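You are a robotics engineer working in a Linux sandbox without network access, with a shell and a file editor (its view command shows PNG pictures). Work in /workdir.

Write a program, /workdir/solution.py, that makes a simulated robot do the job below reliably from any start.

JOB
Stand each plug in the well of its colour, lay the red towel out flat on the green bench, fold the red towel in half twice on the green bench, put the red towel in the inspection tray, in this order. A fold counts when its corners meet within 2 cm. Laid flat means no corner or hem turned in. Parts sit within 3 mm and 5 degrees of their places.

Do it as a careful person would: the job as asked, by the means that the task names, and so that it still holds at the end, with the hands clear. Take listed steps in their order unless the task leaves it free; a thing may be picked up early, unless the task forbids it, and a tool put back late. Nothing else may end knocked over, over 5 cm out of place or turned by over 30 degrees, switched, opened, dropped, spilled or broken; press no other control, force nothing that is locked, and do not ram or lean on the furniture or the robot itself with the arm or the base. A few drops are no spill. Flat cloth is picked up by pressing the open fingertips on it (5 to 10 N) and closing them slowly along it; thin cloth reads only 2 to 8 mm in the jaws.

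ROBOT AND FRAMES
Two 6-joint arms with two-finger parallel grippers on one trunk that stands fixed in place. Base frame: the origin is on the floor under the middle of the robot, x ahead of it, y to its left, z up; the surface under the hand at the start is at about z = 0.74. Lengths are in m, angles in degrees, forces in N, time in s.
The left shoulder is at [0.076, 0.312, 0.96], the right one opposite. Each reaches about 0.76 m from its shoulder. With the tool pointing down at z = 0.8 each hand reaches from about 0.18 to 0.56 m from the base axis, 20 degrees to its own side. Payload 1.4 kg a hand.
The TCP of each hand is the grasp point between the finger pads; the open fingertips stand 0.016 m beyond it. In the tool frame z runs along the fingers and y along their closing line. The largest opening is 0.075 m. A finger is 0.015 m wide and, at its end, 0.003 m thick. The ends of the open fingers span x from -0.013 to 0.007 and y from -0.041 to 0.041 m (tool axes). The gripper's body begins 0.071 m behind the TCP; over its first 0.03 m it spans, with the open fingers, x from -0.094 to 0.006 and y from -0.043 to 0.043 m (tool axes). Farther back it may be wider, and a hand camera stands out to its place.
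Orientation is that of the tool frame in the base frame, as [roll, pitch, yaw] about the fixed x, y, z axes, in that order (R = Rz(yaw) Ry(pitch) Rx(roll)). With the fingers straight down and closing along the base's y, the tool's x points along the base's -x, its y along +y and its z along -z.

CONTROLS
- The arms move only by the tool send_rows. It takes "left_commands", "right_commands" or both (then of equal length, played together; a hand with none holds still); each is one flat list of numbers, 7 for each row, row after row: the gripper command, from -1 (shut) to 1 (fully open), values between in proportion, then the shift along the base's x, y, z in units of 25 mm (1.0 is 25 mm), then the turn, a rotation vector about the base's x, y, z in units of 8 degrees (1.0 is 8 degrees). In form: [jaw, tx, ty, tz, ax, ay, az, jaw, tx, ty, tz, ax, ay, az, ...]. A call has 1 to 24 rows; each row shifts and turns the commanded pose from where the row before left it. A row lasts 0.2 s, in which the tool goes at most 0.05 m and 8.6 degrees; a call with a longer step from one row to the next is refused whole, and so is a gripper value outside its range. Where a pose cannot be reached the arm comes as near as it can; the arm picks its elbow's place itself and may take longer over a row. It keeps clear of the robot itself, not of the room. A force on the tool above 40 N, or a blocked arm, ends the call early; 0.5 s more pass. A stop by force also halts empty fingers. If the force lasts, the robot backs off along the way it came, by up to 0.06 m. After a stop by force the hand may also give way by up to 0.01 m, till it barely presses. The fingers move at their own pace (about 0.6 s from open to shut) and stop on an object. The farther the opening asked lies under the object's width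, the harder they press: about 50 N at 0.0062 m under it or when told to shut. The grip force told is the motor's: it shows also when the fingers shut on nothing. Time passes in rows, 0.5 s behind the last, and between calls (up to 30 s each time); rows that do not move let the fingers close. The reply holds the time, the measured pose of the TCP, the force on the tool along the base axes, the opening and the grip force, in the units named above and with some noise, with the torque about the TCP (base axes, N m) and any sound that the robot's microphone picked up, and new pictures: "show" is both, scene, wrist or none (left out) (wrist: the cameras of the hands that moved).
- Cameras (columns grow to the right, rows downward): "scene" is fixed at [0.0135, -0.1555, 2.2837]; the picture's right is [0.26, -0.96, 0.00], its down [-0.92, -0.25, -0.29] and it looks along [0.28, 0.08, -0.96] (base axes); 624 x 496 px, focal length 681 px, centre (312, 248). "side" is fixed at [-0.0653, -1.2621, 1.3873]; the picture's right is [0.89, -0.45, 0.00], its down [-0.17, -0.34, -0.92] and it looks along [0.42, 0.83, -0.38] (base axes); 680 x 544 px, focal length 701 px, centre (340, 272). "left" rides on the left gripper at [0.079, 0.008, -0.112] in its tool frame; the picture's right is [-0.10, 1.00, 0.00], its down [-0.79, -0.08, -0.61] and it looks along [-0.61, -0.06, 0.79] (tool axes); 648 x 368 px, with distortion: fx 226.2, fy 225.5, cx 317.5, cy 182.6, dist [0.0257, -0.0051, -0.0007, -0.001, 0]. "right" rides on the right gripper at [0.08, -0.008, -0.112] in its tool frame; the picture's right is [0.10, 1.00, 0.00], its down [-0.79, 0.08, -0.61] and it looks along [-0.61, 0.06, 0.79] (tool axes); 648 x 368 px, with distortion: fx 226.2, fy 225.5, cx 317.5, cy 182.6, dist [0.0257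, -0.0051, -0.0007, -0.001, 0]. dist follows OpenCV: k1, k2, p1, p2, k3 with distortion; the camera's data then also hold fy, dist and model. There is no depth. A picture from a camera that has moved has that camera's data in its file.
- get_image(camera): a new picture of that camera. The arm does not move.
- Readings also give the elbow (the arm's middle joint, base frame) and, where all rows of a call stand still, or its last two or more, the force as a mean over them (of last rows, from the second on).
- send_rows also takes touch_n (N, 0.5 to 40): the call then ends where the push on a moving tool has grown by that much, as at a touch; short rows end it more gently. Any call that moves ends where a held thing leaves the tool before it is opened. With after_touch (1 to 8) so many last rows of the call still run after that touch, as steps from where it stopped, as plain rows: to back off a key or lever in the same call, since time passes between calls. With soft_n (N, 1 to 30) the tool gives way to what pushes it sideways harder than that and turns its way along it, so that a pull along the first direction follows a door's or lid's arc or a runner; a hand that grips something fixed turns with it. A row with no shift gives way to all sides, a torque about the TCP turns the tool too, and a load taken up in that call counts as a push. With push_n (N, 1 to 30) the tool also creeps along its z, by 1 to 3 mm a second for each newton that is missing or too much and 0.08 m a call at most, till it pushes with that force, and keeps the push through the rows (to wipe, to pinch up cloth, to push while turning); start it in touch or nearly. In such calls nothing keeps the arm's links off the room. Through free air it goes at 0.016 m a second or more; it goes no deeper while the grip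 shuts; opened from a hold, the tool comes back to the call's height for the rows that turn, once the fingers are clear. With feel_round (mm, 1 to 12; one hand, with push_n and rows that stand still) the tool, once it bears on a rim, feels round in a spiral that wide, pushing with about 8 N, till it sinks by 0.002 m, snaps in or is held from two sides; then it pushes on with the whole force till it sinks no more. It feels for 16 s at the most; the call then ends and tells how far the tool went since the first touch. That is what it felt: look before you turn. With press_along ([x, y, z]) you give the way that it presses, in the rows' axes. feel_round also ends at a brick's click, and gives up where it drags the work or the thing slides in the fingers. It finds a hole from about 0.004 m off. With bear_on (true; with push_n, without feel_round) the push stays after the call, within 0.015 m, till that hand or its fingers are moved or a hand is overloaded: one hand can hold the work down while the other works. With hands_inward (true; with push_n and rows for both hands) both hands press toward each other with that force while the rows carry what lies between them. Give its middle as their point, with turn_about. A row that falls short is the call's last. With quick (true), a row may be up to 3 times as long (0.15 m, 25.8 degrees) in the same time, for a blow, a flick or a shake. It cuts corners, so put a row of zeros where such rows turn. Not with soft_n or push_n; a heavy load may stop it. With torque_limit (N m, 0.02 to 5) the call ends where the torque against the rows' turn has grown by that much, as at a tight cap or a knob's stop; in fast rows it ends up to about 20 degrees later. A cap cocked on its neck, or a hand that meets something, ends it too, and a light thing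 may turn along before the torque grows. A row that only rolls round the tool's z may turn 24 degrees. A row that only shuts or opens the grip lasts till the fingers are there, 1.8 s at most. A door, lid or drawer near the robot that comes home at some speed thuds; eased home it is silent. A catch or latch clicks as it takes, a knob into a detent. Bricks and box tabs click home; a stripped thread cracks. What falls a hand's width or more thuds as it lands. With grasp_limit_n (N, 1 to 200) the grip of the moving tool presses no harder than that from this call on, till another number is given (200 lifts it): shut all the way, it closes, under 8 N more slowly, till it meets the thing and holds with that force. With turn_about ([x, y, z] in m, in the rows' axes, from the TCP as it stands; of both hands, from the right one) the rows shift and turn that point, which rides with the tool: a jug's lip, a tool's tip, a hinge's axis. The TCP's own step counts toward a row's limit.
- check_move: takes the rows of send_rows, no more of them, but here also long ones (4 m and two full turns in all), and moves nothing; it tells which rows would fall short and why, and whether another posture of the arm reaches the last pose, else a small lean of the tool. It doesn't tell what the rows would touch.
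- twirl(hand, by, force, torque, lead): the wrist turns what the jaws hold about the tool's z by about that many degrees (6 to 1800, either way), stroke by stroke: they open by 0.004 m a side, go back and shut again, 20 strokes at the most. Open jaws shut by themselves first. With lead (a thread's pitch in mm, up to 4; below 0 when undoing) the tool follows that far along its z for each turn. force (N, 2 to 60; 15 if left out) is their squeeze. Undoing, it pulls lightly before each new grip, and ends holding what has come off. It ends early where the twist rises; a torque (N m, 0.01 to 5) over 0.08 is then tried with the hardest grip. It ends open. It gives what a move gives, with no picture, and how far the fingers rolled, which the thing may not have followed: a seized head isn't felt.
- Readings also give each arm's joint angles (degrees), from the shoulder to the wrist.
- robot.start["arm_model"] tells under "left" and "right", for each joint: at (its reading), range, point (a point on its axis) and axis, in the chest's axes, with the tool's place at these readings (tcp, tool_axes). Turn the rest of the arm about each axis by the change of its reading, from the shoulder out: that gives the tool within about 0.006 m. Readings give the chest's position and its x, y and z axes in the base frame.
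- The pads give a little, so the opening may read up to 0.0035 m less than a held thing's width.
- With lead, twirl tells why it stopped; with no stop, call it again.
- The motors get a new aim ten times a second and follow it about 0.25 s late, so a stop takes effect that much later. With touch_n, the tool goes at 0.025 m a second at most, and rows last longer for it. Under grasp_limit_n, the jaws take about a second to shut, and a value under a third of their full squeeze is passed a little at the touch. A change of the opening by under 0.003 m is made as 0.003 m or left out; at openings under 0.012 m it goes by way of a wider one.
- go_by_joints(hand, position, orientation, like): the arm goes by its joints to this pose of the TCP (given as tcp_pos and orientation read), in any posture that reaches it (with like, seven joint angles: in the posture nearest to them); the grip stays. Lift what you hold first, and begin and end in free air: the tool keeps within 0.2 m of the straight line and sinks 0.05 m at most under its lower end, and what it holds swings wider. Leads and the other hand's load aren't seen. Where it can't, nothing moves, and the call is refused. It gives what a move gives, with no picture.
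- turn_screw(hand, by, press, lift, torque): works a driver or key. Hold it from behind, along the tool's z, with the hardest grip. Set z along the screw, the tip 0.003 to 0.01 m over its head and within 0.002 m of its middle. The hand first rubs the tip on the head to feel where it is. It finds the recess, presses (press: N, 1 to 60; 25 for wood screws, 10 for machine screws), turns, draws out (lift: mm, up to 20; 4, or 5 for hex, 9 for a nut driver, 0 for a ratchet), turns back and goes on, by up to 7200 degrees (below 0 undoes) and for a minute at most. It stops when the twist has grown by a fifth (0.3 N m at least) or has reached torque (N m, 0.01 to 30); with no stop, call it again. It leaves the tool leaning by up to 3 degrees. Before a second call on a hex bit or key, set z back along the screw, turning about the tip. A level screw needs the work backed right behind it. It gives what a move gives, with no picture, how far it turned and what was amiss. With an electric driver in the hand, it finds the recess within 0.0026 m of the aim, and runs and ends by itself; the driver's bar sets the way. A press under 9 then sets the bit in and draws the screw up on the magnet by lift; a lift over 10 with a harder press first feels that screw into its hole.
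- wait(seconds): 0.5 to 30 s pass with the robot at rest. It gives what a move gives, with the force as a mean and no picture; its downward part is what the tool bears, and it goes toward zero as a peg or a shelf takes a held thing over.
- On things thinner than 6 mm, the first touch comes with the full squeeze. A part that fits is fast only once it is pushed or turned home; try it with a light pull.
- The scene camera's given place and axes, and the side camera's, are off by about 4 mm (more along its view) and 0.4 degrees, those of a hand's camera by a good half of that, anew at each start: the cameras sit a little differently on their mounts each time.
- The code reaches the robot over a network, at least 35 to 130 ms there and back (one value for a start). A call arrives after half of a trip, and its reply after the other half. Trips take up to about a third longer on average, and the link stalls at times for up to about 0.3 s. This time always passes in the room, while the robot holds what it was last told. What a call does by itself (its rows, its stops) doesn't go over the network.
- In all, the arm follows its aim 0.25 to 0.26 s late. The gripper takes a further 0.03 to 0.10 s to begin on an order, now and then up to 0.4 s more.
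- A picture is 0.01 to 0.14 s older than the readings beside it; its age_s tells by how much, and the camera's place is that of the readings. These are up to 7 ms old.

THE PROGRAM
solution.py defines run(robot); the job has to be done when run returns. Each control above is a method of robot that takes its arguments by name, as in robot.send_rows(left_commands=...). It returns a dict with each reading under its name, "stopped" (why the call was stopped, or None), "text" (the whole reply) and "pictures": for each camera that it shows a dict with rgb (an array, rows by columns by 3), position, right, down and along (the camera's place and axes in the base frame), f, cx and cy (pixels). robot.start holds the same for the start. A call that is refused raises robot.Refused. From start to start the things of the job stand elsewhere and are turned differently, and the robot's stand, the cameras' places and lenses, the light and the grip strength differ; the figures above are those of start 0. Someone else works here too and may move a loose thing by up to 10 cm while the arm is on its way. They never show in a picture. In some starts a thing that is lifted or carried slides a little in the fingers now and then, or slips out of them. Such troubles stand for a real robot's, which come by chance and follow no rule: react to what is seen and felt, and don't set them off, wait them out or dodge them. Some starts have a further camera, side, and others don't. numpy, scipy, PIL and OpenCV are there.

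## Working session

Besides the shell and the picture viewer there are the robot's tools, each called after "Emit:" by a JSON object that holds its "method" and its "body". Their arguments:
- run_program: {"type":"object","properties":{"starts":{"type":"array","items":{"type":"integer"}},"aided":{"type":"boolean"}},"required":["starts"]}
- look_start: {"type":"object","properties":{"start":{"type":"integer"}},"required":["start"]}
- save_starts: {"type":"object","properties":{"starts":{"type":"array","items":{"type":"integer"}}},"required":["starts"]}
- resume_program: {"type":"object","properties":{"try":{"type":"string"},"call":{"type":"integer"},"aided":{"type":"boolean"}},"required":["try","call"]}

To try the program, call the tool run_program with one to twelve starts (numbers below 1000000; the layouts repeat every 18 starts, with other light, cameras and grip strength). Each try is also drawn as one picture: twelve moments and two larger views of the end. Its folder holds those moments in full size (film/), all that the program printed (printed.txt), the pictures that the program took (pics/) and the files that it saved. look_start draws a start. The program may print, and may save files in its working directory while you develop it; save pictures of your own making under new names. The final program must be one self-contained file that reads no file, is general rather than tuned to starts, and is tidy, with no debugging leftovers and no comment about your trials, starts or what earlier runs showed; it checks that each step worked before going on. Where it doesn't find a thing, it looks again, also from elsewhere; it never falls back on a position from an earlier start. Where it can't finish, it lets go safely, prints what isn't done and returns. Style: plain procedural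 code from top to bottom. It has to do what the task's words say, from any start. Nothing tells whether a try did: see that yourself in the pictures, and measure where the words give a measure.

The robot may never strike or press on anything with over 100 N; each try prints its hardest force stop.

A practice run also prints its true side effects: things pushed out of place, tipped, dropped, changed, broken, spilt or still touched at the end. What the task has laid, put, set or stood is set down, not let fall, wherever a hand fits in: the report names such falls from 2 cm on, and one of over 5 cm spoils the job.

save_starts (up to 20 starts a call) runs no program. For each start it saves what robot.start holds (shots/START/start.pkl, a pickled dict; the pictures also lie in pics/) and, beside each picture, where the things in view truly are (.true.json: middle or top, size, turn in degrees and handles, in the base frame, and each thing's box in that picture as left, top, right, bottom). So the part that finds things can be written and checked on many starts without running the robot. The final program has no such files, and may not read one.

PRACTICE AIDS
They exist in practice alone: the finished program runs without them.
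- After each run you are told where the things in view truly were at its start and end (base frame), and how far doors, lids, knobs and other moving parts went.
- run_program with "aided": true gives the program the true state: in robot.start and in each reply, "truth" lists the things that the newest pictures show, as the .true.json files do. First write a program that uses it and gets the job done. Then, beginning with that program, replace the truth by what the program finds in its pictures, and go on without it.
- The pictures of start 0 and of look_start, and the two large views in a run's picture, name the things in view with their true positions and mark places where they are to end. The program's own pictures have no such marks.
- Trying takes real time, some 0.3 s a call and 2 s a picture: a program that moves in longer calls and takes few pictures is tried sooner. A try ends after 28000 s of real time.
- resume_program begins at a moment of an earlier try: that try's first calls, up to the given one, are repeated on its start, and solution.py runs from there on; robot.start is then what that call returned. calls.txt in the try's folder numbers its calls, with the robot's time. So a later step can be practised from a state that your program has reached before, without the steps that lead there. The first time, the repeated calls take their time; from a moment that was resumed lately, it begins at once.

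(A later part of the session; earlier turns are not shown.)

```bash
cd /workdir; cat src/74_spread.py src/75_slide.py
```

```text
# ---------------------------------------------------------------- spreading the towel

def between_arms(job):
    return (arm_base(job, "left") + arm_base(job, "right")) / 2


def lay_lane(job, span):
    """The far and the near end of the free way along which a towel of this width is laid out."""
    y = np.clip(between_arms(job)[1], job.rack[1] + TRAY_HALF + 0.055 + span / 2, BENCH_HALF[1] - 0.04 - span / 2)
    xs = np.arange(-BENCH_HALF[0] + 0.035, 0.08, 0.005)
    lines = np.stack(np.meshgrid(xs, y + np.linspace(-0.5, 0.5, 5) * span, 0.07, indexing="ij"), -1).reshape(len(xs), -1, 3)
    gaps = fixed_distance(job, lines).min(1)
    return np.array([xs[gaps > 0.03][-1], y, 0.0]), np.array([xs[gaps > 0.048][0], y, 0.0])


def lay_stops(job, span):
    """The way of the middle between two hands that hang the towel up and lay it out toward the robot.
    Held by a hem it is as deep as it is wide; held across, the wider it is the less deep."""
    depth = min(TOWEL_SIDE - 0.008, 0.12 / span)
    far, near = lay_lane(job, span)
    far[0] = min(far[0], near[0] + max(depth + 0.06, 0.32))
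    down = max(near[0] + 0.03, far[0] - 0.06 - 1.2 * depth)
    return np.array([[x, near[1], z] for x, z in ((far[0], depth + 0.04), (far[0], depth + 0.008), (far[0] - 0.05, depth - 0.022),
                                                 (down, 0.045), (near[0], 0.022), (near[0], 0.006))])


def hang_keys(job, plan):
    """Keys that lift the towel from two holds and bring it to the start of its way, stretched all along."""
    left, right = (hold.point for hold in plan.holds)
    span, line = length((left - right)[:2]), heading(left - right)
    turn, start, end = wrapped(np.pi / 2 - line), (left + right) / 2, lay_stops(job, span)[0]
    keys = {}
    for hold, side in zip(plan.holds, (0.5, -0.5)):
        keys[hold.hand] = [(at_height(hold.point, 0.04), hold.axes)]
        for share in np.linspace(0, 1, 2 + int(abs(turn) / 0.25)):
            middle = at_height(start + share * (end - start), np.interp(share, [0, 0.5], [0.12, end[2]]))
            keys[hold.hand].append(upright(job, hold.hand, middle + side * span * direction(line + share * turn),
                                           plan.yaws[hold.hand] - (1 - share) * turn))
    return keys


def lay_keys(job, plan, span):
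    return {hand: [upright(job, hand, middle + side * span * EY, plan.yaws[hand]) for middle in lay_stops(job, span)[1:]]
            for hand, side in zip(HANDS, (0.5, -0.5))}


def draw_taut(job):
    """Move the hands apart until the cloth between them pulls. Returns the span at which it is just straight."""
    for step in range(20):
        line = unit(tip(job, "left") - tip(job, "right"))
        send(job, {hand: [[-1, *job.frame @ line * side * 0.1, 0, 0, 0]] * 2 + [[-1, 0, 0, 0, 0, 0, 0]] * 2 for hand, side in zip(HANDS, (1, -1))})
        pulls = [-side * np.array(job.reply[hand + "_force"]) @ job.frame @ line for hand, side in zip(HANDS, (1, -1))]
        if min(pulls) > 4:
            break
    note("  taut", step, length(tip(job, "left") - tip(job, "right")), np.array(pulls))  #DEV
    return length(tip(job, "left") - tip(job, "right")) - 0.004


def lay_out(job, plan):
    """Lift the towel by the two holds of a plan and lay it out. The hands keep hold."""
    lead(job, hang_keys(job, plan), speed=0.12, rest=1)
    keys = lay_keys(job, plan, draw_taut(job))
    side_shot(job); towel_truth(job, "hanging")  #DEV
    lead(job, keys, speed=0.10, rest=1)
    side_shot(job); towel_truth(job, "laid"); note("  tips", tip(job, "left"), tip(job, "right"))  #DEV


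def plan_lay(job, choices, inside=None):
    """The best pair of holds (from a list of left and right ones) to lay the towel out by, and the yaws that they
    then take; or None. The corners of a hem are turned to face the side on which a point inside the towel lies."""
    plans, middle = [], lay_lane(job, 0.3)[1] + 0.15 * EX
    for holds in choices:
        line, span = heading(holds[0].point - holds[1].point), length(holds[0].point - holds[1].point)
        turn, yaws, cost = wrapped(np.pi / 2 - line), {}, 0.0
        for hold, side in zip(holds, (0.5, -0.5)):
            yaws[hold.hand] = hold.yaw + turn
            if inside is not None:
                across = line + np.pi / 2 * np.sign(wrapped(heading(inside - hold.point) - line))
                yaws[hold.hand] += 0.8 * wrapped(across - hold.closing)
            possible = tool_yaw(upright(job, hold.hand, middle + side * span * EY, yaws[hold.hand])[1])
            cost += hold.cost + 4 * abs(wrapped(possible - yaws[hold.hand]))
        plans.append(Record(cost=cost + turn ** 2, holds=holds, yaws=yaws, span=span))
    for plan in sorted(plans, key=lambda plan: plan.cost)[:12]:
        starts = {hold.hand: (ground_place(hold.point, hold.axes), hold.axes) for hold in plan.holds}
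        hang, lay = hang_keys(job, plan), lay_keys(job, plan, plan.span)
        if tip_paths(job, {hand: hang[hand] + lay[hand] for hand in HANDS}, starts):
            return plan
    return None


def plan_hem(job, towel, hem):
    around = surroundings(job)
    return plan_lay(job, [holds for ends in (hem.ends, hem.ends[::-1]) for holds in itertools.product(
        *(corner_holds(job, around, hand, end)[:4] for hand, end in zip(HANDS, ends)))], towel.middle)


def take_and_lay(job, plan, leeway=0.04):
    if all(take_corner(job, hold, leeway) for hold in plan.holds):
        lay_out(job, plan)


def plan_beside(job, kept, corner, inside=None):
    """Plan to lay the towel out by a hold that one hand keeps and by a corner for the other hand."""
    axes = pose(job, kept.hand)[1]
    now = Record(hand=kept.hand, point=tip(job, kept.hand), axes=axes, yaw=tool_yaw(axes), cost=0.0,
                 closing=kept.closing + tool_yaw(axes) - kept.yaw)
    holds = corner_holds(job, surroundings(job), other_hand(kept.hand), corner, top_only=inside is not None)[:6]
    return plan_lay(job, [(now, hold) if kept.hand == "left" else (hold, now) for hold in holds], inside)


def drag_keys(job, hand, hanging):
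    """Keys to hang the towel up from one hand and draw it out along the bench toward that hand's side."""
    start, way = (job.rack[1] + 0.21, 1) if hand == "left" else (min(arm_base(job, "left")[1], 0.38), -1)
    travel = min(hanging, start - job.rack[1] - 0.15) if hand == "right" else hanging
    stops = ((0.0, hanging + 0.05), (0.0, hanging), (travel - 0.07, hanging - travel + 0.08), (travel + 0.02, hanging - travel + 0.05))
    return [upright(job, hand, np.array([-0.16, start + way * gone, height])) for gone, height in stops]


def plan_drag(job, towel):
    """The best hold to hang the towel up from one hand, or None."""
    around, holds = surroundings(job), []
    for hand in HANDS:
        keys = drag_keys(job, hand, LONGEST_HANG)
        if all(eased(job, hand, *key) for key in keys):
            effort = 5 * length(keys[0][0] - arm_base(job, hand)) + 20 * keys[-1][0][2]
            holds += [Record(**{**vars(hold), "cost": hold.cost + 1.5 * corner.angle + effort})
                      for corner in outline_corners(towel) for hold in corner_holds(job, around, hand, corner)[:1]]
    return min(holds, key=lambda hold: hold.cost, default=None)


def drag_out(job, hold):
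    """Draw the towel out from one hand: its trailing end is then a corner. Returns a plan to take that too, or None."""
    hanging, plan = LONGEST_HANG, None
    for _ in range(2):
        keys, here = drag_keys(job, hold.hand, hanging), tip(job, hold.hand)
        lead(job, {hold.hand: [(here + 0.10 * EZ, pose(job, hold.hand)[1]), upright(job, hold.hand, at_height(here, hanging - 0.05)), keys[0]]}, rest=4)
        lead(job, {hold.hand: keys[1:]}, speed=0.12, rest=1)
        towel = towel_in(scene_view(job))
        towel_truth(job, "dragged")  #DEV
        if towel is None:
            return None
        end = outermost(towel, unit(at_height(keys[0][0] - keys[-1][0], 0.0)))
        plan, hanging = plan_beside(job, hold, end), length(end.tip - tip(job, hold.hand))
        note("  end", end.tip, hanging, plan and plan.cost)  #DEV
        if hanging > LONGEST_HANG - 0.05 or (plan and plan.cost < 6):
            break
    return plan


def lay_by_ends(job, towel):
    """From any hold, find two corners next to each other and lay the towel out by them. The end that trails from
    one hand is a corner; what trails from that one and the first hold is a corner next to it."""
    hold = plan_drag(job, towel)
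    if hold is None:
        raise Trouble("no edge of the towel can be reached")
    first, second = HANDS.index(hold.hand), HANDS.index(other_hand(hold.hand))
    park(job, HANDS[second], away=True)
    plan = take_corner(job, hold) and drag_out(job, hold)
    if not (plan and take_corner(job, plan.holds[second])):
        return
    lay_out(job, plan)
    let_go(job, [hold.hand])
    park(job, hold.hand, lay_lane(job, 0.4)[1] + np.array([[x, y, 0] for x in (0.1, 0.2, 0.3) for y in (-0.12, 0, 0.12)]))
    towel = towel_in(scene_view(job))
    plan = towel and plan_beside(job, plan.holds[second], outermost(towel, EX), towel.middle)
    if plan and take_corner(job, plan.holds[first]):
        lay_out(job, plan)


def move_towel_aside(job):
    """Lift the towel off whatever it may hide, and set it down elsewhere. Returns where it lay, or None."""
    towel = towel_in(look_at_bench(job))
    hold = towel and plan_drag(job, towel)
    if not hold:
        return None
    spots = [np.array([x, y, 0.0]) for x in (-0.22, -0.08) for y in np.arange(-0.02, 0.37, 0.04)]
    ways = [[upright(job, hold.hand, at_height(spot, height)) for height in (LONGEST_HANG, 0.25, 0.05)]
            for spot in sorted(spots, key=lambda spot: -min(length(spot - towel.middle), 0.3))]
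    keys = next((way for way in ways if all(eased(job, hold.hand, *key) for key in way)), None)
    park(job, other_hand(hold.hand), away=True)
    try:
        if keys and take_corner(job, hold):
            lead(job, {hold.hand: [(at_height(hold.point, 0.12), hold.axes),
                                   upright(job, hold.hand, at_height(towel.middle, LONGEST_HANG))] + keys}, speed=0.12)
    except Slipped:
        pass
    let_go(job)
    return towel.middle


# ---------------------------------------------------------------- sliding the towel along the bench

def approach(job, towel, poses, opening):
    """Bring hands above these poses and look. Returns the poses less the arms' drift; None if the towel has moved."""
    middle, found = np.mean([place for place, _ in poses.values()], 0), {}
    for hand, (place, axes) in poses.items():
        job.arms[hand].opening = opening
        apart = unit(place - middle) * max(0.11 - length(place - middle), 0)
        travel(job, hand, place + apart + 0.06 * EZ, axes, beside=bool(found), rest=1)
        view = hand_view(job, hand)
        if not shows_towel(view, towel):
            return None
        found[hand] = place - at_height(drift(job, hand, view), 0.0), axes
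    return found


def on_floor(place, axes, floor=0.0):
    """This pose, raised or lowered until the lowest part of the sliding fingertips is at the floor's height."""
    lowest = min(axes[2] @ [x, side * SLIDE_OPENING / 2, TIP] for x in (-0.010, 0.006) for side in (-1, 1))
    return at_height(place, floor - lowest), axes


def plan_slide(job, points, anchor, stops):
    """Plan for hands to press on points of the towel and slide it, so that an anchor on it goes through stops;
    each is a place and the turn since the start. None if that cannot be done."""
    stops = np.array([np.r_[place[:2], turn] for place, turn in [(anchor, 0.0)] + stops])
    steps = np.vstack([stops[:1]] + [np.linspace(a, b, 2 + int(abs(b[2] - a[2]) / 0.25))[1:] for a, b in zip(stops, stops[1:])])
    choices = {hand: [] for hand in points}
    for hand, yaw in itertools.product(points, np.radians([0, 30, -30, 60, -60, 90, -90])):
        keys = [(at_height(step, 0.004) + rotation(EZ * step[2]) @ at_height(points[hand] - anchor, 0.0), tool_axes(yaw + step[2]))
                for step in steps]
        poses = list(itertools.takewhile(bool, (eased(job, hand, *key) for key in keys)))
        leans = np.arccos(np.minimum([-axes[2, 2] for _, axes in poses], 1))
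        if len(poses) == len(keys) and leans.max() < 0.9:
            choices[hand].append(Record(cost=abs(yaw) + 3 * leans.mean() + 3 * np.ptp(leans), keys=keys, start=poses[0]))
    for ways in sorted(itertools.product(*choices.values()), key=lambda ways: sum(way.cost for way in ways))[:8]:
        starts = {hand: way.start for hand, way in zip(points, ways)}
        paths = tip_paths(job, {hand: way.keys for hand, way in zip(points, ways)}, starts)
        if paths:
            return Record(cost=sum(way.cost for way in ways), starts=starts, paths=paths)
    return None


def slide(job, towel, plan):
    """Carry out a plan to slide the towel. True if that was done."""
    poses = plan and approach(job, towel, {hand: on_floor(*start) for hand, start in plan.starts.items()}, SLIDE_OPENING)
    if not poses:
        return False
    press(job, poses, LIGHT_PUSH)
    floors = {hand: pose(job, hand)[0][2] - poses[hand][0][2] for hand in poses}
    note("slide", plan.cost, floors)  #DEV
    done = move(job, {hand: [on_floor(*step, floors[hand]) for step in plan.paths[hand]] for hand in poses},
                speed=0.06, push_n=LIGHT_PUSH, press_along=[0, 0, -1])
    [state(job, hand, "slid") for hand in poses]  #DEV
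    for hand in poses:
        go_vertically(job, hand, 0.06)
    return done


def towel_home(job):
    """Where the middle of the towel lies best while it is flat."""
    return lay_lane(job, TOWEL_SIDE)[1] + 0.16 * EX


def plan_comb(job, towel, hands, over, then):
    """Plan to push the towel's near side over the edge of the bench, where whatever is turned in falls open, and to
    draw it back. The stops that follow are for the middle of the far side, with turns from square to the bench."""
    near, _, far, _ = sides_of(towel)
    lane, square = lay_lane(job, TOWEL_SIDE)[1], -heading(near.inward)
    middle = near.tip + (lane[0] + BENCH_HALF[0] + over) * near.inward
    aside = np.cross(EZ, near.inward) * (near.span / 2 - 0.06) * (len(hands) - 1)
    depth = rotation(EZ * square) @ (far.tip - near.tip)
    y = np.clip(near.tip[1], lane[1] - 0.04, lane[1] + 0.04)
    pushed = np.array([-BENCH_HALF[0] - over, y, 0.0]) + depth
    stops = [(pushed + (over + 0.03) * EX, 0.0), (pushed, 0.0), (pushed + (over + 0.04) * EX, 0.0)] + then
    return plan_slide(job, {hand: middle + side * aside for hand, side in zip(hands, (1, -1))}, far.tip,
                      [(place, square + turn) for place, turn in stops])


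def is_spread(towel):
    """Whether the towel lies open but for a strip or a corner."""
    return towel.area > 0.7 * TOWEL_SIDE ** 2 and fills_rectangle(towel)


def plan_hem_lay(job, towel):
    plans = [(hem, plan_hem(job, towel, hem)) for hem in hems(towel)[:4] if hem.cost < 6]
    return min(((2 * hem.cost + 0.3 * plan.cost, plan) for hem, plan in plans if plan), key=lambda pair: pair[0], default=(0, None))[1]


def flatten(job):
    """Lay the towel out and comb its near hem, until it is seen to lie flat."""
    combed, hem_lays = False, 0
    for _ in range(24):
        towel = find_towel(job)
        checkpoint(job, "s%d" % DEV.calls)  #DEV
        if combed and has_shape(towel, 0):
            return
        try:
            if is_spread(towel) and not combed:
                near, _, far, _ = sides_of(towel)
                over = np.clip(TOWEL_SIDE + 0.015 - length(far.tip - near.tip), 0.05, 0.075)
                plan = plan_comb(job, towel, HANDS, over, [(towel_home(job) + TOWEL_SIDE / 2 * EX, 0.0)])
                note("COMB", over, plan and plan.cost)  #DEV
                combed = slide(job, towel, plan) or plan is None
                continue
            combed = False
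            plan = plan_hem_lay(job, towel) if hem_lays < 3 and towel.area > 0.55 * TOWEL_SIDE ** 2 else None
            hem_lays = hem_lays + 1 if plan else 0
            note("BY HEM" if plan else "DRAG")  #DEV
            if plan:
                take_and_lay(job, plan)
            else:
                lay_by_ends(job, towel)
        except (Slipped, Trouble) as trouble:
            print("Starting again with the towel:", trouble)
            note("SLIPPED", repr(trouble))  #DEV
        let_go(job)
    raise Trouble("the towel would not lie flat")
```

```bash
cd /workdir; cat src/60_plugs.py src/62_plug_moves.py
```

```text
# ---------------------------------------------------------------- choosing how to hold a plug

def gripper_points(opening):
    """Points all over the fingers, the gripper's body and the camera, in the tool frame."""
    points = []
    for z in np.linspace(TIP, -0.064, 15):
        back, thick = np.interp(z, [-0.064, TIP], [-0.094, -0.010]), np.interp(z, [-0.064, TIP], [0.027, 0.003])
        points += [[x, side * (opening / 2 + y), z] for x in np.linspace(back, 0.006, 2 + int(-back / 0.006))
                   for y in (0, thick) for side in (-1, 1)]
    points += [[x, y, z] for x in np.linspace(-0.094, 0.006, 9) for y in np.linspace(-0.048, 0.048, 9) for z in (-0.066, -0.10)]
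    points += [[x, y, z] for x, z in ((0.066, -0.122), (0.080, -0.111), (0.094, -0.100), (0.102, -0.110), (0.110, -0.121))
               for y in (-0.024, -0.008, 0.008, 0.024)]
    return np.array(points)


def height_chart(job, margin, without=None):
    """Heights of the hard things on the map, each made wider by a margin."""
    points = map_points()
    chart = tray_height(job, points, margin)
    for colour, plug in job.plugs.items():
        if colour != without:
            for along, radius in ((0.005, FOOT_RADIUS[colour]), (FOOT_TOP, FOOT_RADIUS[colour]), (0.04, 0.008), (PLUG_TOP, 0.008)):
                middle = plug.foot + along * plug.up
                covered = length(points[..., :2] - middle[:2]) < radius + margin
                chart = np.maximum(chart, covered * (middle[2] + radius * length(plug.up[:2])))
    return chart.astype(np.float32)


def surroundings(job, without=None):
    """Height charts of what the gripper must not touch, and of what it had better not: without one plug, or else
    without the towel."""
    towel = np.minimum(2.5 * CELL * ndimage.distance_transform_edt(job.towel_map) + 0.015, 0.07) * job.towel_map * bool(without)
    return Record(hard=height_chart(job, 0.003, without), points=gripper_points(PLUG_OPENING),
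                  soft=np.maximum(height_chart(job, 0.012, without), towel).astype(np.float32))


def pose_cost(job, around, hand, place, axes):
    """How awkward it is to come straight down to this pose; infinite if it cannot be done."""
    low, high = (motor_joints(job, hand, place + rise * EZ, axes) for rise in (0.0, CARRY_RISE))
    spare = min(slack(low), slack(high))
    if spare < 2:
        return np.inf
    gap = min(room(job, hand, low, PLUG_OPENING), room(job, hand, high, PLUG_OPENING))
    points = place + around.points @ axes.T
    if gap < 0.004 or np.min(points[:, 2] - map_value(around.hard, points)) < 0.001:
        return np.inf
    brushed = np.maximum(map_value(around.soft, points) - points[:, 2], 0)
    return (3 * ramp(spare, 15, 2) + 3 * ramp(gap, 0.03, 0.004) + 12 * np.sqrt(brushed.sum())
            + abs(low[4]) + 0.3 * abs(low[5]))


def grip_place(colour, foot, up, axes):
    """Where the TCP goes to hold a plug by its handle: a little way onto the pads, with the fingertips off the ground."""
    place = foot + GRIP_HEIGHT * up - 0.002 * unit(np.cross(axes[:, 1], up)) * np.sign(axes[:, 2] @ up - 1e-6)
    lowest = min(place[2] + axes[2] @ [x, 0, TIP] for x in (-0.010, 0.006))
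    return place + max(foot[2] - FOOT_RADIUS[colour] * length(up[:2]) + 0.003 - lowest, 0) * EZ


def ways_to_hold(job, around, colour, foot, up, choices, yaws=range(0, 360, 15)):
    """For each choice of hand and of lean from the plug's axis, the best way to hold a plug in this pose."""
    tilt, holds = rotation(unit(np.cross(EZ, up)) * np.arccos(min(up[2], 1))), {}
    for (hand, lean), yaw in itertools.product(choices, yaws):
        axes = tilt @ tool_axes(heading(up) + np.radians(yaw), np.radians(lean))
        if abs(axes[2, 1]) < 0.2 and axes[2, 2] < 0:
            cost = pose_cost(job, around, hand, grip_place(colour, foot, up, axes), axes) + (np.arccos(min(-axes[2, 2], 1)) / 0.5) ** 2
            if cost < (holds[hand, lean].cost if (hand, lean) in holds else np.inf):
                holds[hand, lean] = Record(cost=cost, hand=hand, axes=axes, foot=foot, up=up)
    return holds


def free_spots(job, around):
    """Places on the bench with room for a plug and the fingers, those near the wells first."""
    points = map_points()
    taken = (around.soft > 0) | np.any(np.abs(points[..., :2]) > BENCH_HALF - 0.02, -1) | (leaflet_distance(job, points) < 0.05)
    spots = points[::20, ::20][ndimage.distance_transform_edt(~taken)[::20, ::20] * CELL > 0.035]
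    return spots[np.argsort(length(spots[:, :2] - job.rack[:2] - [0.10, 0.15]))]


def ways_to_seat(job, around, colour):
    seats = ways_to_hold(job, around, colour, well_place(job.rack, colour) + WELL_FLOOR * EZ, EZ, HOLDS)
    for (_, lean), seat in seats.items():
        seat.cost += (max(lean, 0) / 17) ** 3
    return seats


def plan_plug(job, colour):
    """How to take this plug and where to put it: in its well if one hold will do for both, else on the bench
    where another hold can take it on. None if there is no way."""
    around, plug = surroundings(job, colour), job.plugs[colour]
    takes, seats = ways_to_hold(job, around, colour, plug.foot, plug.up, HOLDS), ways_to_seat(job, around, colour)
    cheapest = lambda holds: sorted(holds, key=lambda way: holds[way].cost)[:4]
    plans = [Record(cost=takes[way].cost + seats[way].cost + 5 * (plug.up[2] < 1), take=takes[way], put=seats[way], last=True)
             for way in takes if way in seats]
    if takes and seats and all(plan.cost > RELAY_COST + takes[cheapest(takes)[0]].cost + 1 for plan in plans):
        for spot in free_spots(job, around)[:80:2]:
            there = ways_to_hold(job, around, colour, spot, EZ, {*cheapest(takes), *cheapest(seats)}, range(0, 360, 30))
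            onward = min([there[way].cost + seats[way].cost for way in cheapest(seats) if way in there] + [np.inf])
            plans += [Record(cost=takes[way].cost + there[way].cost + onward + RELAY_COST, take=takes[way],
                             put=there[way], last=False) for way in cheapest(takes) if way in there and onward < np.inf]
    if seats and not plans and plug.up[2] < 0.7:
        plans = plans_to_turn(job, around, colour)
    return min(plans, key=lambda plan: plan.cost, default=None)


def plans_to_turn(job, around, colour):
    """Ways to lay a fallen plug down elsewhere, so that it can be stood up from there."""
    plug, plans = job.plugs[colour], []
    takes = ways_to_hold(job, around, colour, plug.foot, plug.up, itertools.product(HANDS, (90, 75, 60, 110, -90, -70, -50, -110)))
    for spot, turn in itertools.product(free_spots(job, around)[:80:4], np.arange(8) * np.pi / 4):
        up = direction(turn)
        foot = spot + FOOT_RADIUS[colour] * EZ - 0.025 * up
        there = ways_to_hold(job, around, colour, foot, up, [*takes, *itertools.product(HANDS, (54, 60))], (0, 180))
        onward = min([there[way].cost for way in there if way[1] in (54, 60)] + [np.inf])
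        plans += [Record(cost=takes[way].cost + there[way].cost + onward, take=takes[way], put=there[way], last=False)
                  for way in takes if way in there and onward < np.inf]
    return plans


# ---------------------------------------------------------------- finding the plugs

def loose_colours(job):
    return [colour for colour in COLOURS if colour not in job.seated]


def lost_colours(job):
    return [colour for colour in COLOURS if colour not in job.plugs]


def look_at_bench(job):
    """A picture from above with both arms out of the way; it renews what is known of the rack and the towel."""
    points = map_points()[::20, ::20].reshape(-1, 3)
    for hand in 2 * HANDS:
        park(job, hand, points[np.all(np.abs(points[:, :2]) < BENCH_HALF, 1)])
    view = scene_view(job)
    rack = find_rack(view)
    if rack is not None and max(length(well_place(rack, c) - well_place(job.rack, c)) for c in COLOURS) > 0.003:
        job.rack = rack
        for colour in job.seated:
            job.plugs[colour].foot = well_place(rack, colour) + WELL_FLOOR * EZ
    red = blobs(grown(shrunk(top_view(view, view.red, 0.015) > 0.5, 2), 2))
    job.towel_map = red[0] if red else np.zeros(map_points().shape[:2], bool)
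    return view


def viewpoints(job, target):
    """Poses from which a hand's camera sees a place from above, each from another side than those before."""
    options, sights = [], []
    for hand, turn, lean, back in itertools.product(HANDS, range(-135, 136, 45), (10, 30, 50), (0.14, 0.22)):
        out = heading(target - arm_base(job, hand))
        for toward in (out, out + np.radians(turn)):
            axes = tool_axes(out + np.radians(turn), np.radians(lean), toward)
            place = at_height(target, 0.04) - back * axes[:, 2]
            q = motor_joints(job, hand, place, axes)
            if slack(q) > 4 and room(job, hand, q) > 0.02:
                sight = unit(target - place - axes @ job.arms[hand].mount_place)
                options.append(Record(hand=hand, place=place, axes=axes, q=q, sight=sight, cost=3 * back + 1.5 * sight[2]))
    while options:
        apart = lambda option: min([length(option.sight - sight) for sight in sights] + [0.7])
        best = min(options, key=lambda option: option.cost - 3 * apart(option)
                   + 0.1 * np.abs(option.q - read_joints(job, option.hand)).max())
        sights.append(best.sight)
        options = [option for option in options if apart(option) > 0.25]
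        yield best


def note_plug(job, colour, fit):
    """Keep where a plug was found, and whether that is in its well."""
    if fit.up[2] > np.cos(np.radians(14)):
        fit.foot, fit.up = handle_middle(fit) - GRIP_HEIGHT * EZ, EZ
        ground = float(tray_height(job, fit.foot))
        fit.foot[2] = min([ground] + [WELL_FLOOR] * (ground == RACK_TOP), key=lambda floor: abs(floor - fit.foot[2]))
        if length(fit.foot - well_place(job.rack, colour) - WELL_FLOOR * EZ) < 0.005:
            job.seated.add(colour)
    job.plugs[colour] = fit


def inspect(job, target, count=3):
    """Look at a place from several sides for the plugs that are lost."""
    views = []
    for point in itertools.islice(viewpoints(job, target), count):
        if not lost_colours(job):
            break
        travel(job, point.hand, point.place, point.axes, rest=1)
        views.append(hand_view(job, point.hand))
        for colour in lost_colours(job):
            fits = filter(None, (plug_in_two(job, (earlier, views[-1]), colour, target) for earlier in views[:-1]))
            fit = max(fits, key=lambda fit: fit.score, default=None)
            check_plug(job, colour, fit)  #DEV
            if fit and fit.score > 0.52 and all(length(handle_middle(fit) - handle_middle(other)) > 0.012
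                                                for other in job.plugs.values()):
                note_plug(job, colour, fit)


def search_plugs(job, everywhere):
    """Look for the lost plugs where the scene camera shows their colours and round the towel; then, if so told, all over."""
    view = look_at_bench(job)
    leads = [fit.foot for lying in (False, True) for fit in plugs_in(job, view, lost_colours(job), lying).values()]
    if job.towel_map.any():
        leads.append(at_height(map_place(np.argwhere(job.towel_map).mean(0)), 0.0))
    if everywhere:
        leads += [at_height(job.rack, 0.0)] + [np.array([x, y, 0.0]) for x in (-0.25, 0.0) for y in (0.32, 0.0, -0.32)]
    for i, lead in enumerate(leads):
        if all(length(lead - earlier) > 0.05 for earlier in leads[:i]):
            inspect(job, lead)


# ---------------------------------------------------------------- standing the plugs in their wells

def drift(job, hand, view):
    """How far the tool, as its camera finds it, is from where the arm's model has it."""
    return view.tool[0] - pose(job, hand)[0]


def settle(job, hand, place, axes):
    """Take out the last millimetres that friction leaves."""
    for _ in range(3):
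        if length(pose(job, hand)[0] - place) < 0.0008:
            break
        move(job, {hand: [(place, axes)]}, rest=1)


def refit_plug(view, colour, plug):
    """Where a view shows a plug that is about where it was, or None. A flat sight says little about the distance."""
    middle = handle_middle(plug)
    fit = fit_plug([view], colour, [*middle, np.arccos(plug.up[2]), heading(plug.up)], [0.016, 0.016, 0, 0, 0.3 * (plug.up[2] < 1)])
    sight = unit(middle - view.place)
    away = unit(at_height(sight, 0.0))
    fit.foot = fit.foot - away * ((handle_middle(fit) - middle) @ away) * ramp(-sight[2], 0.6, 0.1)
    return fit if fit.score > 0.4 and length(handle_middle(fit) - middle) < 0.012 else None


def take_plug(job, colour, hold):
    """Look at the plug closely, grip its handle and lift it. Returns its foot in the tool frame, or None."""
    hand, plug = hold.hand, job.plugs.pop(colour)
    job.arms[hand].opening = PLUG_OPENING
    travel(job, hand, grip_place(colour, plug.foot, plug.up, hold.axes) + 0.06 * EZ, hold.axes, rest=1)
    view = hand_view(job, hand)
    fit = refit_plug(view, colour, plug) or (plug if colour in job.confirmed else None)
    job.confirmed.discard(colour)
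    check_plug(job, colour, fit)  #DEV
    if fit is None:
        return None
    foot, axes = fit.foot - drift(job, hand, view), rotation(EZ * (heading(fit.up) - heading(plug.up)) * (plug.up[2] < 1)) @ hold.axes
    place = grip_place(colour, foot, fit.up, axes)
    move(job, {hand: [(place + 0.032 * EZ, axes)]}, speed=0.08, rest=1)
    settle(job, hand, place + 0.032 * EZ, axes)
    if move(job, {hand: [(place, axes)]}, speed=0.04, rest=1, touch_n=TOUCH):
        settle(job, hand, place, axes)
    if pose(job, hand)[0][2] - place[2] < 0.008:
        set_jaws(job, hand, 0.0, rows=2)
    place, held = pose(job, hand)
    state(job, hand, "gripped")  #DEV
    width = job.reply[hand + "_grip_width"]
    if not 0.009 < width < (0.016 if fit.up[2] < 1 else 0.019):
        set_jaws(job, hand, PLUG_OPENING)
        shift(job, hand, 0.07 * EZ)
        if fit.up[2] < 0.3 and abs(width + 0.001 - 2 * FOOT_RADIUS[colour]) < 0.002:
            # The jaws met the foot: the plug lies the other way round.
            job.plugs[colour] = Record(foot=at_height(fit.foot + PLUG_TOP * fit.up, fit.foot[2]), up=fit.up * [-1, -1, 1])
        return None
    job.arms[hand].least_width = 0.007
    shift(job, hand, CARRY_RISE * EZ, speed=0.10)
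    return held.T @ (foot - place) * [1, 0, 1]


def carry_plug(job, hold, grip, foot):
    """Bring the held plug over a place, at the height that clears the other things."""
    travel(job, hold.hand, at_height(foot, CARRY_RISE) - hold.axes @ grip, hold.axes, height=0.08, rest=1)


def release_plug(job, hand):
    set_jaws(job, hand, PLUG_OPENING, rows=2)
    shift(job, hand, 0.06 * EZ, speed=0.08, rest=1)


def set_plug_down(job, colour, hold, grip):
    carry_plug(job, hold, grip, hold.foot)
    place = hold.foot - hold.axes @ grip
    move(job, {hold.hand: [(place + 0.02 * EZ, hold.axes)]}, speed=0.08, rest=1)
    move(job, {hold.hand: [(place - 0.008 * EZ, hold.axes)]}, speed=0.025, rest=1, touch_n=TOUCH)
    state(job, hold.hand, "set down", pose(job, hold.hand)[0] - place)  #DEV
    release_plug(job, hold.hand)
    job.plugs[colour] = Record(foot=hold.foot, up=hold.up)


def well_in_view(job, view, colour):
    """The middle of a well's floor as this view shows it; None if the rack isn't where it was."""
    edges = lambda change: [rack_edges(job.rack + change), well_edges(job.rack + change, loose_colours(job))]
    change, _, agreeing = fit_edges(lambda _: view, edges, np.diag([0.002, 0.002, 0.012]) ** 2, (5, 3, 2))
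    note("  rack", agreeing, change * 1000)  #DEV
    return well_place(job.rack + change, colour) + WELL_FLOOR * EZ if agreeing >= 18 else None


def insert_plug(job, colour, hold, grip):
    """Lower the held plug into its well and let go; if it won't go in, keep it and return False."""
    hand, axes, well, depth = hold.hand, hold.axes, hold.foot, RACK_TOP - WELL_FLOOR
    carry_plug(job, hold, grip, well)
    if well_in_view(job, hand_view(job, hand), colour) is None:
        return False
    for attempt in range(4):
        above = well - axes @ grip + (depth + 0.011) * EZ
        move(job, {hand: [(above, axes)]}, speed=0.08, rest=1)
        settle(job, hand, above, axes)
        view = hand_view(job, hand)
        seen = well_in_view(job, view, colour)
        well = well if seen is None else seen
        tcp, held = view.tool
        fit = fit_foot(view, colour, tcp + held @ grip, EZ, np.array([0.0025, 0.001, 0.001 if attempt else 0.002]))
        check_held(job, hand, colour, view, grip, fit)  #DEV
        grip = held.T @ (fit.foot - tcp) if fit.score > 0.8 else grip
        place = well - held @ grip - drift(job, hand, view)
        settle(job, hand, at_height(place, above[2]), axes)
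        move(job, {hand: [(place - 0.002 * EZ, axes)]}, speed=0.025, rest=1, touch_n=TOUCH)
        left = pose(job, hand)[0][2] - place[2]
        state(job, hand, "down", (pose(job, hand)[0] - place) * 1000)  #DEV
        if left > depth / 2 and attempt > 0:
            send(job, {hand: [[jaw(job, hand), 0, 0, 0, 0, 0, 0]] * 3}, push_n=8, feel_round=5, press_along=[0, 0, -1])
            state(job, hand, "felt", (pose(job, hand)[0] - place) * 1000, job.reply["text"][-200:])  #DEV
        if pose(job, hand)[0][2] - place[2] < depth / 2:
            release_plug(job, hand)
            return True
        grip = grip - held.T @ EZ * np.clip(left - depth, -0.002, 0.008)
        shift(job, hand, 0.025 * EZ, speed=0.05)
    return False


def shows_seated(job, view, colour):
    well = well_place(job.rack, colour) + WELL_FLOOR * EZ
    fit = fit_plug([view], colour, [*well + GRIP_HEIGHT * EZ, 0, 0], [0.008, 0.008, 0, 0, 0])
    check_plug(job, colour, fit, well)  #DEV
    return fit.score > 0.33 and length(fit.foot - well) < 0.006


def move_plug(job, colour, plan):
    """Carry out a plan, and look for the plug again if it isn't where it should be."""
    where = plan.take.foot
    try:
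        grip = take_plug(job, colour, plan.take)
        job.tries[colour] += grip is None or plan.last
        if grip is not None and not plan.last:
            set_plug_down(job, colour, plan.put, grip)
        elif grip is not None and insert_plug(job, colour, plan.put, grip):
            where = plan.put.foot
            if shows_seated(job, hand_view(job, plan.put.hand), colour):
                note_plug(job, colour, Record(foot=where, up=EZ))
        elif grip is not None:
            set_plug_down(job, colour, plan.take, grip)
            look_at_bench(job)
    except Slipped:
        note("SLIPPED", colour)  #DEV
        where = at_height(pose(job, plan.take.hand)[0], 0.0)
        set_jaws(job, plan.take.hand, PLUG_OPENING)
    if colour not in job.plugs:
        inspect(job, where)
        if colour in job.plugs and length(job.plugs[colour].foot - plan.take.foot) < 0.008:
            job.confirmed.add(colour)


def next_plug(job):
    """The colour of the plug that is easiest to take and a plan for it, or None."""
    def effort(colour):
        plug = job.plugs[colour]
        takes = ways_to_hold(job, surroundings(job, colour), colour, plug.foot, plug.up, HOLDS, range(0, 360, 45))
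        return min([take.cost for take in takes.values()] + [30]) + 2 * job.tries[colour]

    for colour in sorted((colour for colour in loose_colours(job) if colour in job.plugs), key=effort):
        plan = plan_plug(job, colour)
        if plan is not None:
            note("PLAN", colour, plan.take.hand, plan.cost, plan.take.foot, plan.take.up, plan.put.foot, np.degrees(np.arcsin(-plan.take.axes[2, 0])))  #DEV
            return colour, plan
    return None


def seat_plugs(job):
    view = look_at_bench(job)
    for colour, fit in plugs_in(job, view, lost_colours(job)).items():
        if fit.score > 0.6:
            note_plug(job, colour, fit)
    if lost_colours(job):
        search_plugs(job, everywhere=False)
    stuck = 0
    for _ in range(40):
        choice = next_plug(job)
        if choice is not None:
            move_plug(job, *choice)
        elif not loose_colours(job) or stuck == 3:
            break
        else:
            stuck += 1
            uncovered = move_towel_aside(job) if stuck > 1 else None
            if uncovered is not None:
                inspect(job, uncovered)
            search_plugs(job, everywhere=True)
    if loose_colours(job):
        raise Trouble("not in their wells: the %s plugs" % ", ".join(loose_colours(job)))
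```

```bash
cd /workdir; ls runs | grep -E "start(12|19)"; f=runs/022_start12; ls $f | head -30; grep -vE "down|gripped|rack|held" $f/printed.txt $f/notes.txt 2>/dev/null | cut -d: -f2- | cut -c1-170 | sed -n 1,90p
```

```text
006_start12
007_start19
008_start19
022_start12
calls.txt
film
film.png
notes.txt
pics
printed.txt
solution.py
state_cal.pkl
state_end.pkl
state_plugs.pkl
state_s0.pkl
state_s1.pkl
state_s2.pkl
v
TROUBLE not in their wells: the black plugs
[15] view left agree 208 surprise 1.4 [-2.778  3.52   2.865] [-1.236 -0.589 -2.03 ]
[15]   tip left -1 [-0.889 -0.282]
[15]   tip left 1 [1.38  0.707]
[15] view left agree 49 surprise 0.3 [-0.847 -0.614 -0.361] [-0.022  0.039  0.149]
[15]   tip left -1 [-0.026 -0.049]
[15]   tip left 1 [ 0.081 -0.514]
[15] view left agree 49 surprise 0.7 [-0.383  1.208 -0.134] [ 0.056 -0.028  0.188]
[15]   tip left -1 [-0.038 -0.266]
[15]   tip left 1 [ 0.137 -0.037]
[15] view left agree 42 surprise 0.7 [0.532 0.214 0.067] [0.288 0.053 0.054]
[15]   tip left 1 [ 0.176 -0.033]
[15] view left agree 208 surprise 1.1 [-0.591 -1.861 -0.264] [-0.18  -0.039 -0.077]
[15] view left agree 34 surprise 1.8 [0.705 0.051 0.147] [ 0.038 -0.135 -0.298]
[15] calibrated left [208, 49, 49, 42, 208, 34] [ 0.075  0.318 -0.233 -0.936  1.12   1.856  0.31   0.527  0.532] [-5.197  2.165  0.354 -0.845 -0.249 -0.886]
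[33] view right agree 54 surprise 0.5 [-1.862  5.823  0.926] [ 1.021 -1.589 -0.651]
[33]   tip right -1 [-0.75  -0.534]
[33]   tip right 1 [4.93  0.482]
[33] view right agree 72 surprise 0.9 [-3.897  3.181 -1.671] [ 0.342 -0.039 -0.483]
[33]   tip right -1 [-0.338 -0.016]
[33]   tip right 1 [ 0.277 -0.012]
[33] view right agree 58 surprise 1.4 [-0.01  -0.625 -0.563] [-0.319  0.03  -0.131]
[33]   tip right -1 [-0.371  0.948]
[33]   tip right 1 [ 0.011 -0.011]
[33] view right agree 47 surprise 1.0 [-0.352  0.746  1.122] [-0.202  0.337  0.174]
[33]   tip right 1 [ 0.229 -0.021]
[33] view right agree 234 surprise 1.3 [ 2.249 -0.569  1.763] [-0.42   0.13   0.181]
[33]   tip right -1 [-0.026 -0.039]
[33]   tip right 1 [ 0.03  -0.032]
[33] view right agree 181 surprise 0.5 [ 0.259 -0.062  0.206] [ 0.006  0.138 -0.144]
[33]   tip right 1 [-0.048 -0.02 ]
[33] view right agree 55 surprise 0.3 [-0.249 -0.282 -0.413] [-0.065  0.107 -0.057]
[33]   tip right -1 [-0.04  -0.282]
[33]   tip right 1 [ 0.136 -0.018]
[33] view right agree 75 surprise 0.7 [-1.084  0.068  0.293] [0.085 0.002 0.079]
[33]   tip right -1 [-0.125 -0.028]
[33]   tip right 1 [ 0.064 -0.045]
[33] calibrated right [54, 72, 58, 47, 234, 181, 55, 75] [ 0.402  0.472 -0.246 -1.55   1.357  0.626  0.283  0.493  0.446] [-8.937  0.683  2.575 -2.847 -0.687  3.371]
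[33] CHECKPOINT cal call 33 clock 56.5
[38] view left agree 28 surprise 0.8 [-0.627  0.104  0.509] [-0.031  0.205 -0.061]
[38]   plug black None None (array([-0.187,  0.218,  0.028]), 0) None 
[41] view left agree 55 surprise 1.1 [-0.055  0.077  0.538] [-0.259 -0.183  0.128]
[41]   plug black 0.06 [ 268.422 -159.38   -12.223] (array([-0.187,  0.218,  0.028]), 0) 0.0 
[43] view left agree 40 surprise 1.5 [-0.158  0.168 -0.718] [-0.141  0.291  0.047]
[43]   plug black 0.2 [ 346.663 -184.232   44.376] (array([-0.187,  0.218,  0.028]), 0) 0.0 
[43] PLAN orange left 3.5163 [-0.182  0.358  0.   ] [0. 0. 1.] [-0.249  0.042  0.   ] -0.0
[46] view left agree 18 surprise 0.5 [-0.017 -0.833 -0.263] [-0.102  0.004 -0.005]
[46]   plug orange 0.97 [-1.9    0.137 -0.   ] (array([-0.181,  0.359,  0.028]), 0) 0.0 
[57] STOP stopped in row 8 (left hand): the force on the tool changed by as much as was asked; the commanded pose now li
[59] PLAN orange right 0.091 [-0.249  0.042  0.   ] [0. 0. 1.] [-0.254 -0.269  0.008] -0.0
[64] view right agree 38 surprise 0.4 [ 0.681 -0.03   0.03 ] [ 0.044 -0.081  0.04 ]
[64]   plug orange 0.96 [-0.206 -2.056 -0.   ] (array([-0.251,  0.04 ,  0.028]), 0) 0.0 
[75] view right agree 213 surprise 0.6 [ 0.628 -0.403  0.123] [-0.1   -0.001 -0.117]
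[79] view right agree 188 surprise 0.7 [ 0.25  -0.441  0.098] [-0.062  0.018 -0.177]
[86] view right agree 193 surprise 0.2 [0.48  0.104 0.159] [-0.003 -0.034 -0.024]
[86]   plug orange 0.88 [-0.049 -0.329 -0.   ] (array([-0.254, -0.268,  0.036]), 0) 0.0 [0.    0.195 0.   ]
[86] PLAN white left 3.523 [-0.273  0.363  0.   ] [0. 0. 1.] [-0.249  0.042  0.   ] -0.0
[89] view left agree 34 surprise 0.9 [-0.358 -0.968 -0.39 ] [-0.14   0.031  0.052]
[89]   plug white 0.87 [-1.084 -0.253 -0.   ] (array([-0.273,  0.363,  0.028]), 0) 0.0 
[101] STOP stopped in row 7 (left hand): the force on the tool changed by as much as was asked; the commanded pose now li
[103] PLAN white right 0.0974 [-0.249  0.042  0.   ] [0. 0. 1.] [-0.254 -0.189  0.008] -0.0
[108] view right agree 40 surprise 0.2 [0.25  0.026 0.292] [ 0.104 -0.025  0.003]
[108]   plug white 0.86 [ 0.178 -0.537 -0.   ] (array([-0.249,  0.04 ,  0.028]), 0) 0.0 
[117] view right agree 230 surprise 0.5 [0.074 0.063 0.255] [-0.114 -0.027 -0.114]
[122] view right agree 195 surprise 0.5 [0.063 0.141 0.186] [-0.061 -0.145 -0.081]
[126] view right agree 213 surprise 0.1 [ 0.     0.272 -0.09 ] [-0.054 -0.053  0.016]
[126]   plug white 0.85 [-0.538 -0.524 -0.   ] (array([-0.254, -0.188,  0.036]), 0) 0.0 [-0.391  0.     0.   ]
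[126] PLAN green left 3.523 [-0.143  0.287  0.   ] [0. 0. 1.] [-0.249  0.042  0.   ] -0.0
[129] view left agree 52 surprise 0.8 [-0.039 -0.213  0.08 ] [-0.222 -0.069 -0.024]
[129]   plug green 0.95 [-0.647  0.806 -0.   ] (array([-0.143,  0.287,  0.028]), 0) 0.0 
[142] STOP stopped in row 7 (left hand): the force on the tool changed by as much as was asked; the commanded pose now li
[144] PLAN green right 0.1248 [-0.249  0.042  0.   ] [0. 0. 1.] [-0.254 -0.309  0.008] -0.0
[149] view right agree 38 surprise 0.3 [0.057 0.042 0.279] [ 0.103 -0.011  0.057]
[149]   plug green 0.94 [-0.169 -1.409 -0.   ] (array([-0.249,  0.041,  0.028]), 0) 0.0 
[157] view right agree 156 surprise 0.1 [-0.028 -0.309 -0.322] [ 0.038  0.012 -0.015]
[162] view right agree 135 surprise 0.4 [-0.101 -0.49   0.04 ] [-0.056  0.044 -0.101]
[169] view right agree 136 surprise 0.3 [-0.215 -0.434 -0.072] [-0.008  0.016 -0.106]
[169]   plug green 0.9 [-0.624  0.101 -0.   ] (array([-0.254, -0.308,  0.036]), 0) 0.0 [-0.625  0.625  0.   ]
[169] PLAN yellow left 5.671 [-0.066  0.389  0.   ] [0. 0. 1.] [-0.249  0.002  0.   ] 12.0
[172] view left agree 15 surprise 0.4 [-0.164  0.804  0.105] [ 0.067 -0.027  0.04 ]
[172]   plug yellow 0.97 [-2.061 -0.347 -0.   ] (array([-0.065,  0.39 ,  0.028]), 0) 0.0 
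[182] STOP stopped in row 7 (left hand): the force on the tool changed by as much as was asked; the commanded pose now li
[184] PLAN yellow right 2.2516 [-0.249  0.002  0.   ] [0. 0. 1.] [-0.254 -0.229  0.008] 12.0
[189] view right agree 51 surprise 0.1 [ 0.017 -0.008 -0.019] [ 0.002 -0.041  0.082]
[189]   plug yellow 0.98 [-0.957 -1.563 -0.   ] (array([-0.25 ,  0.   ,  0.028]), 0) 0.0 
[199] view right agree 86 surprise 0.2 [-0.335 -0.315  0.144] [-0.025  0.062  0.023]
[204] view right agree 73 surprise 0.6 [-0.441 -0.147 -0.236] [-0.021  0.116  0.121]
[208] STOP stopped in row 8 (right hand): the force on the tool changed by as much as was asked; the commanded pose now l
[211] view right agree 72 surprise 0.2 [-0.222  0.241 -0.154] [0.03  0.029 0.05 ]
[211]   plug yellow 0.83 [-0.098  0.655 -0.   ] (array([-0.254, -0.228,  0.036]), 0) 0.0 [0.   1.18 0.  ]
```

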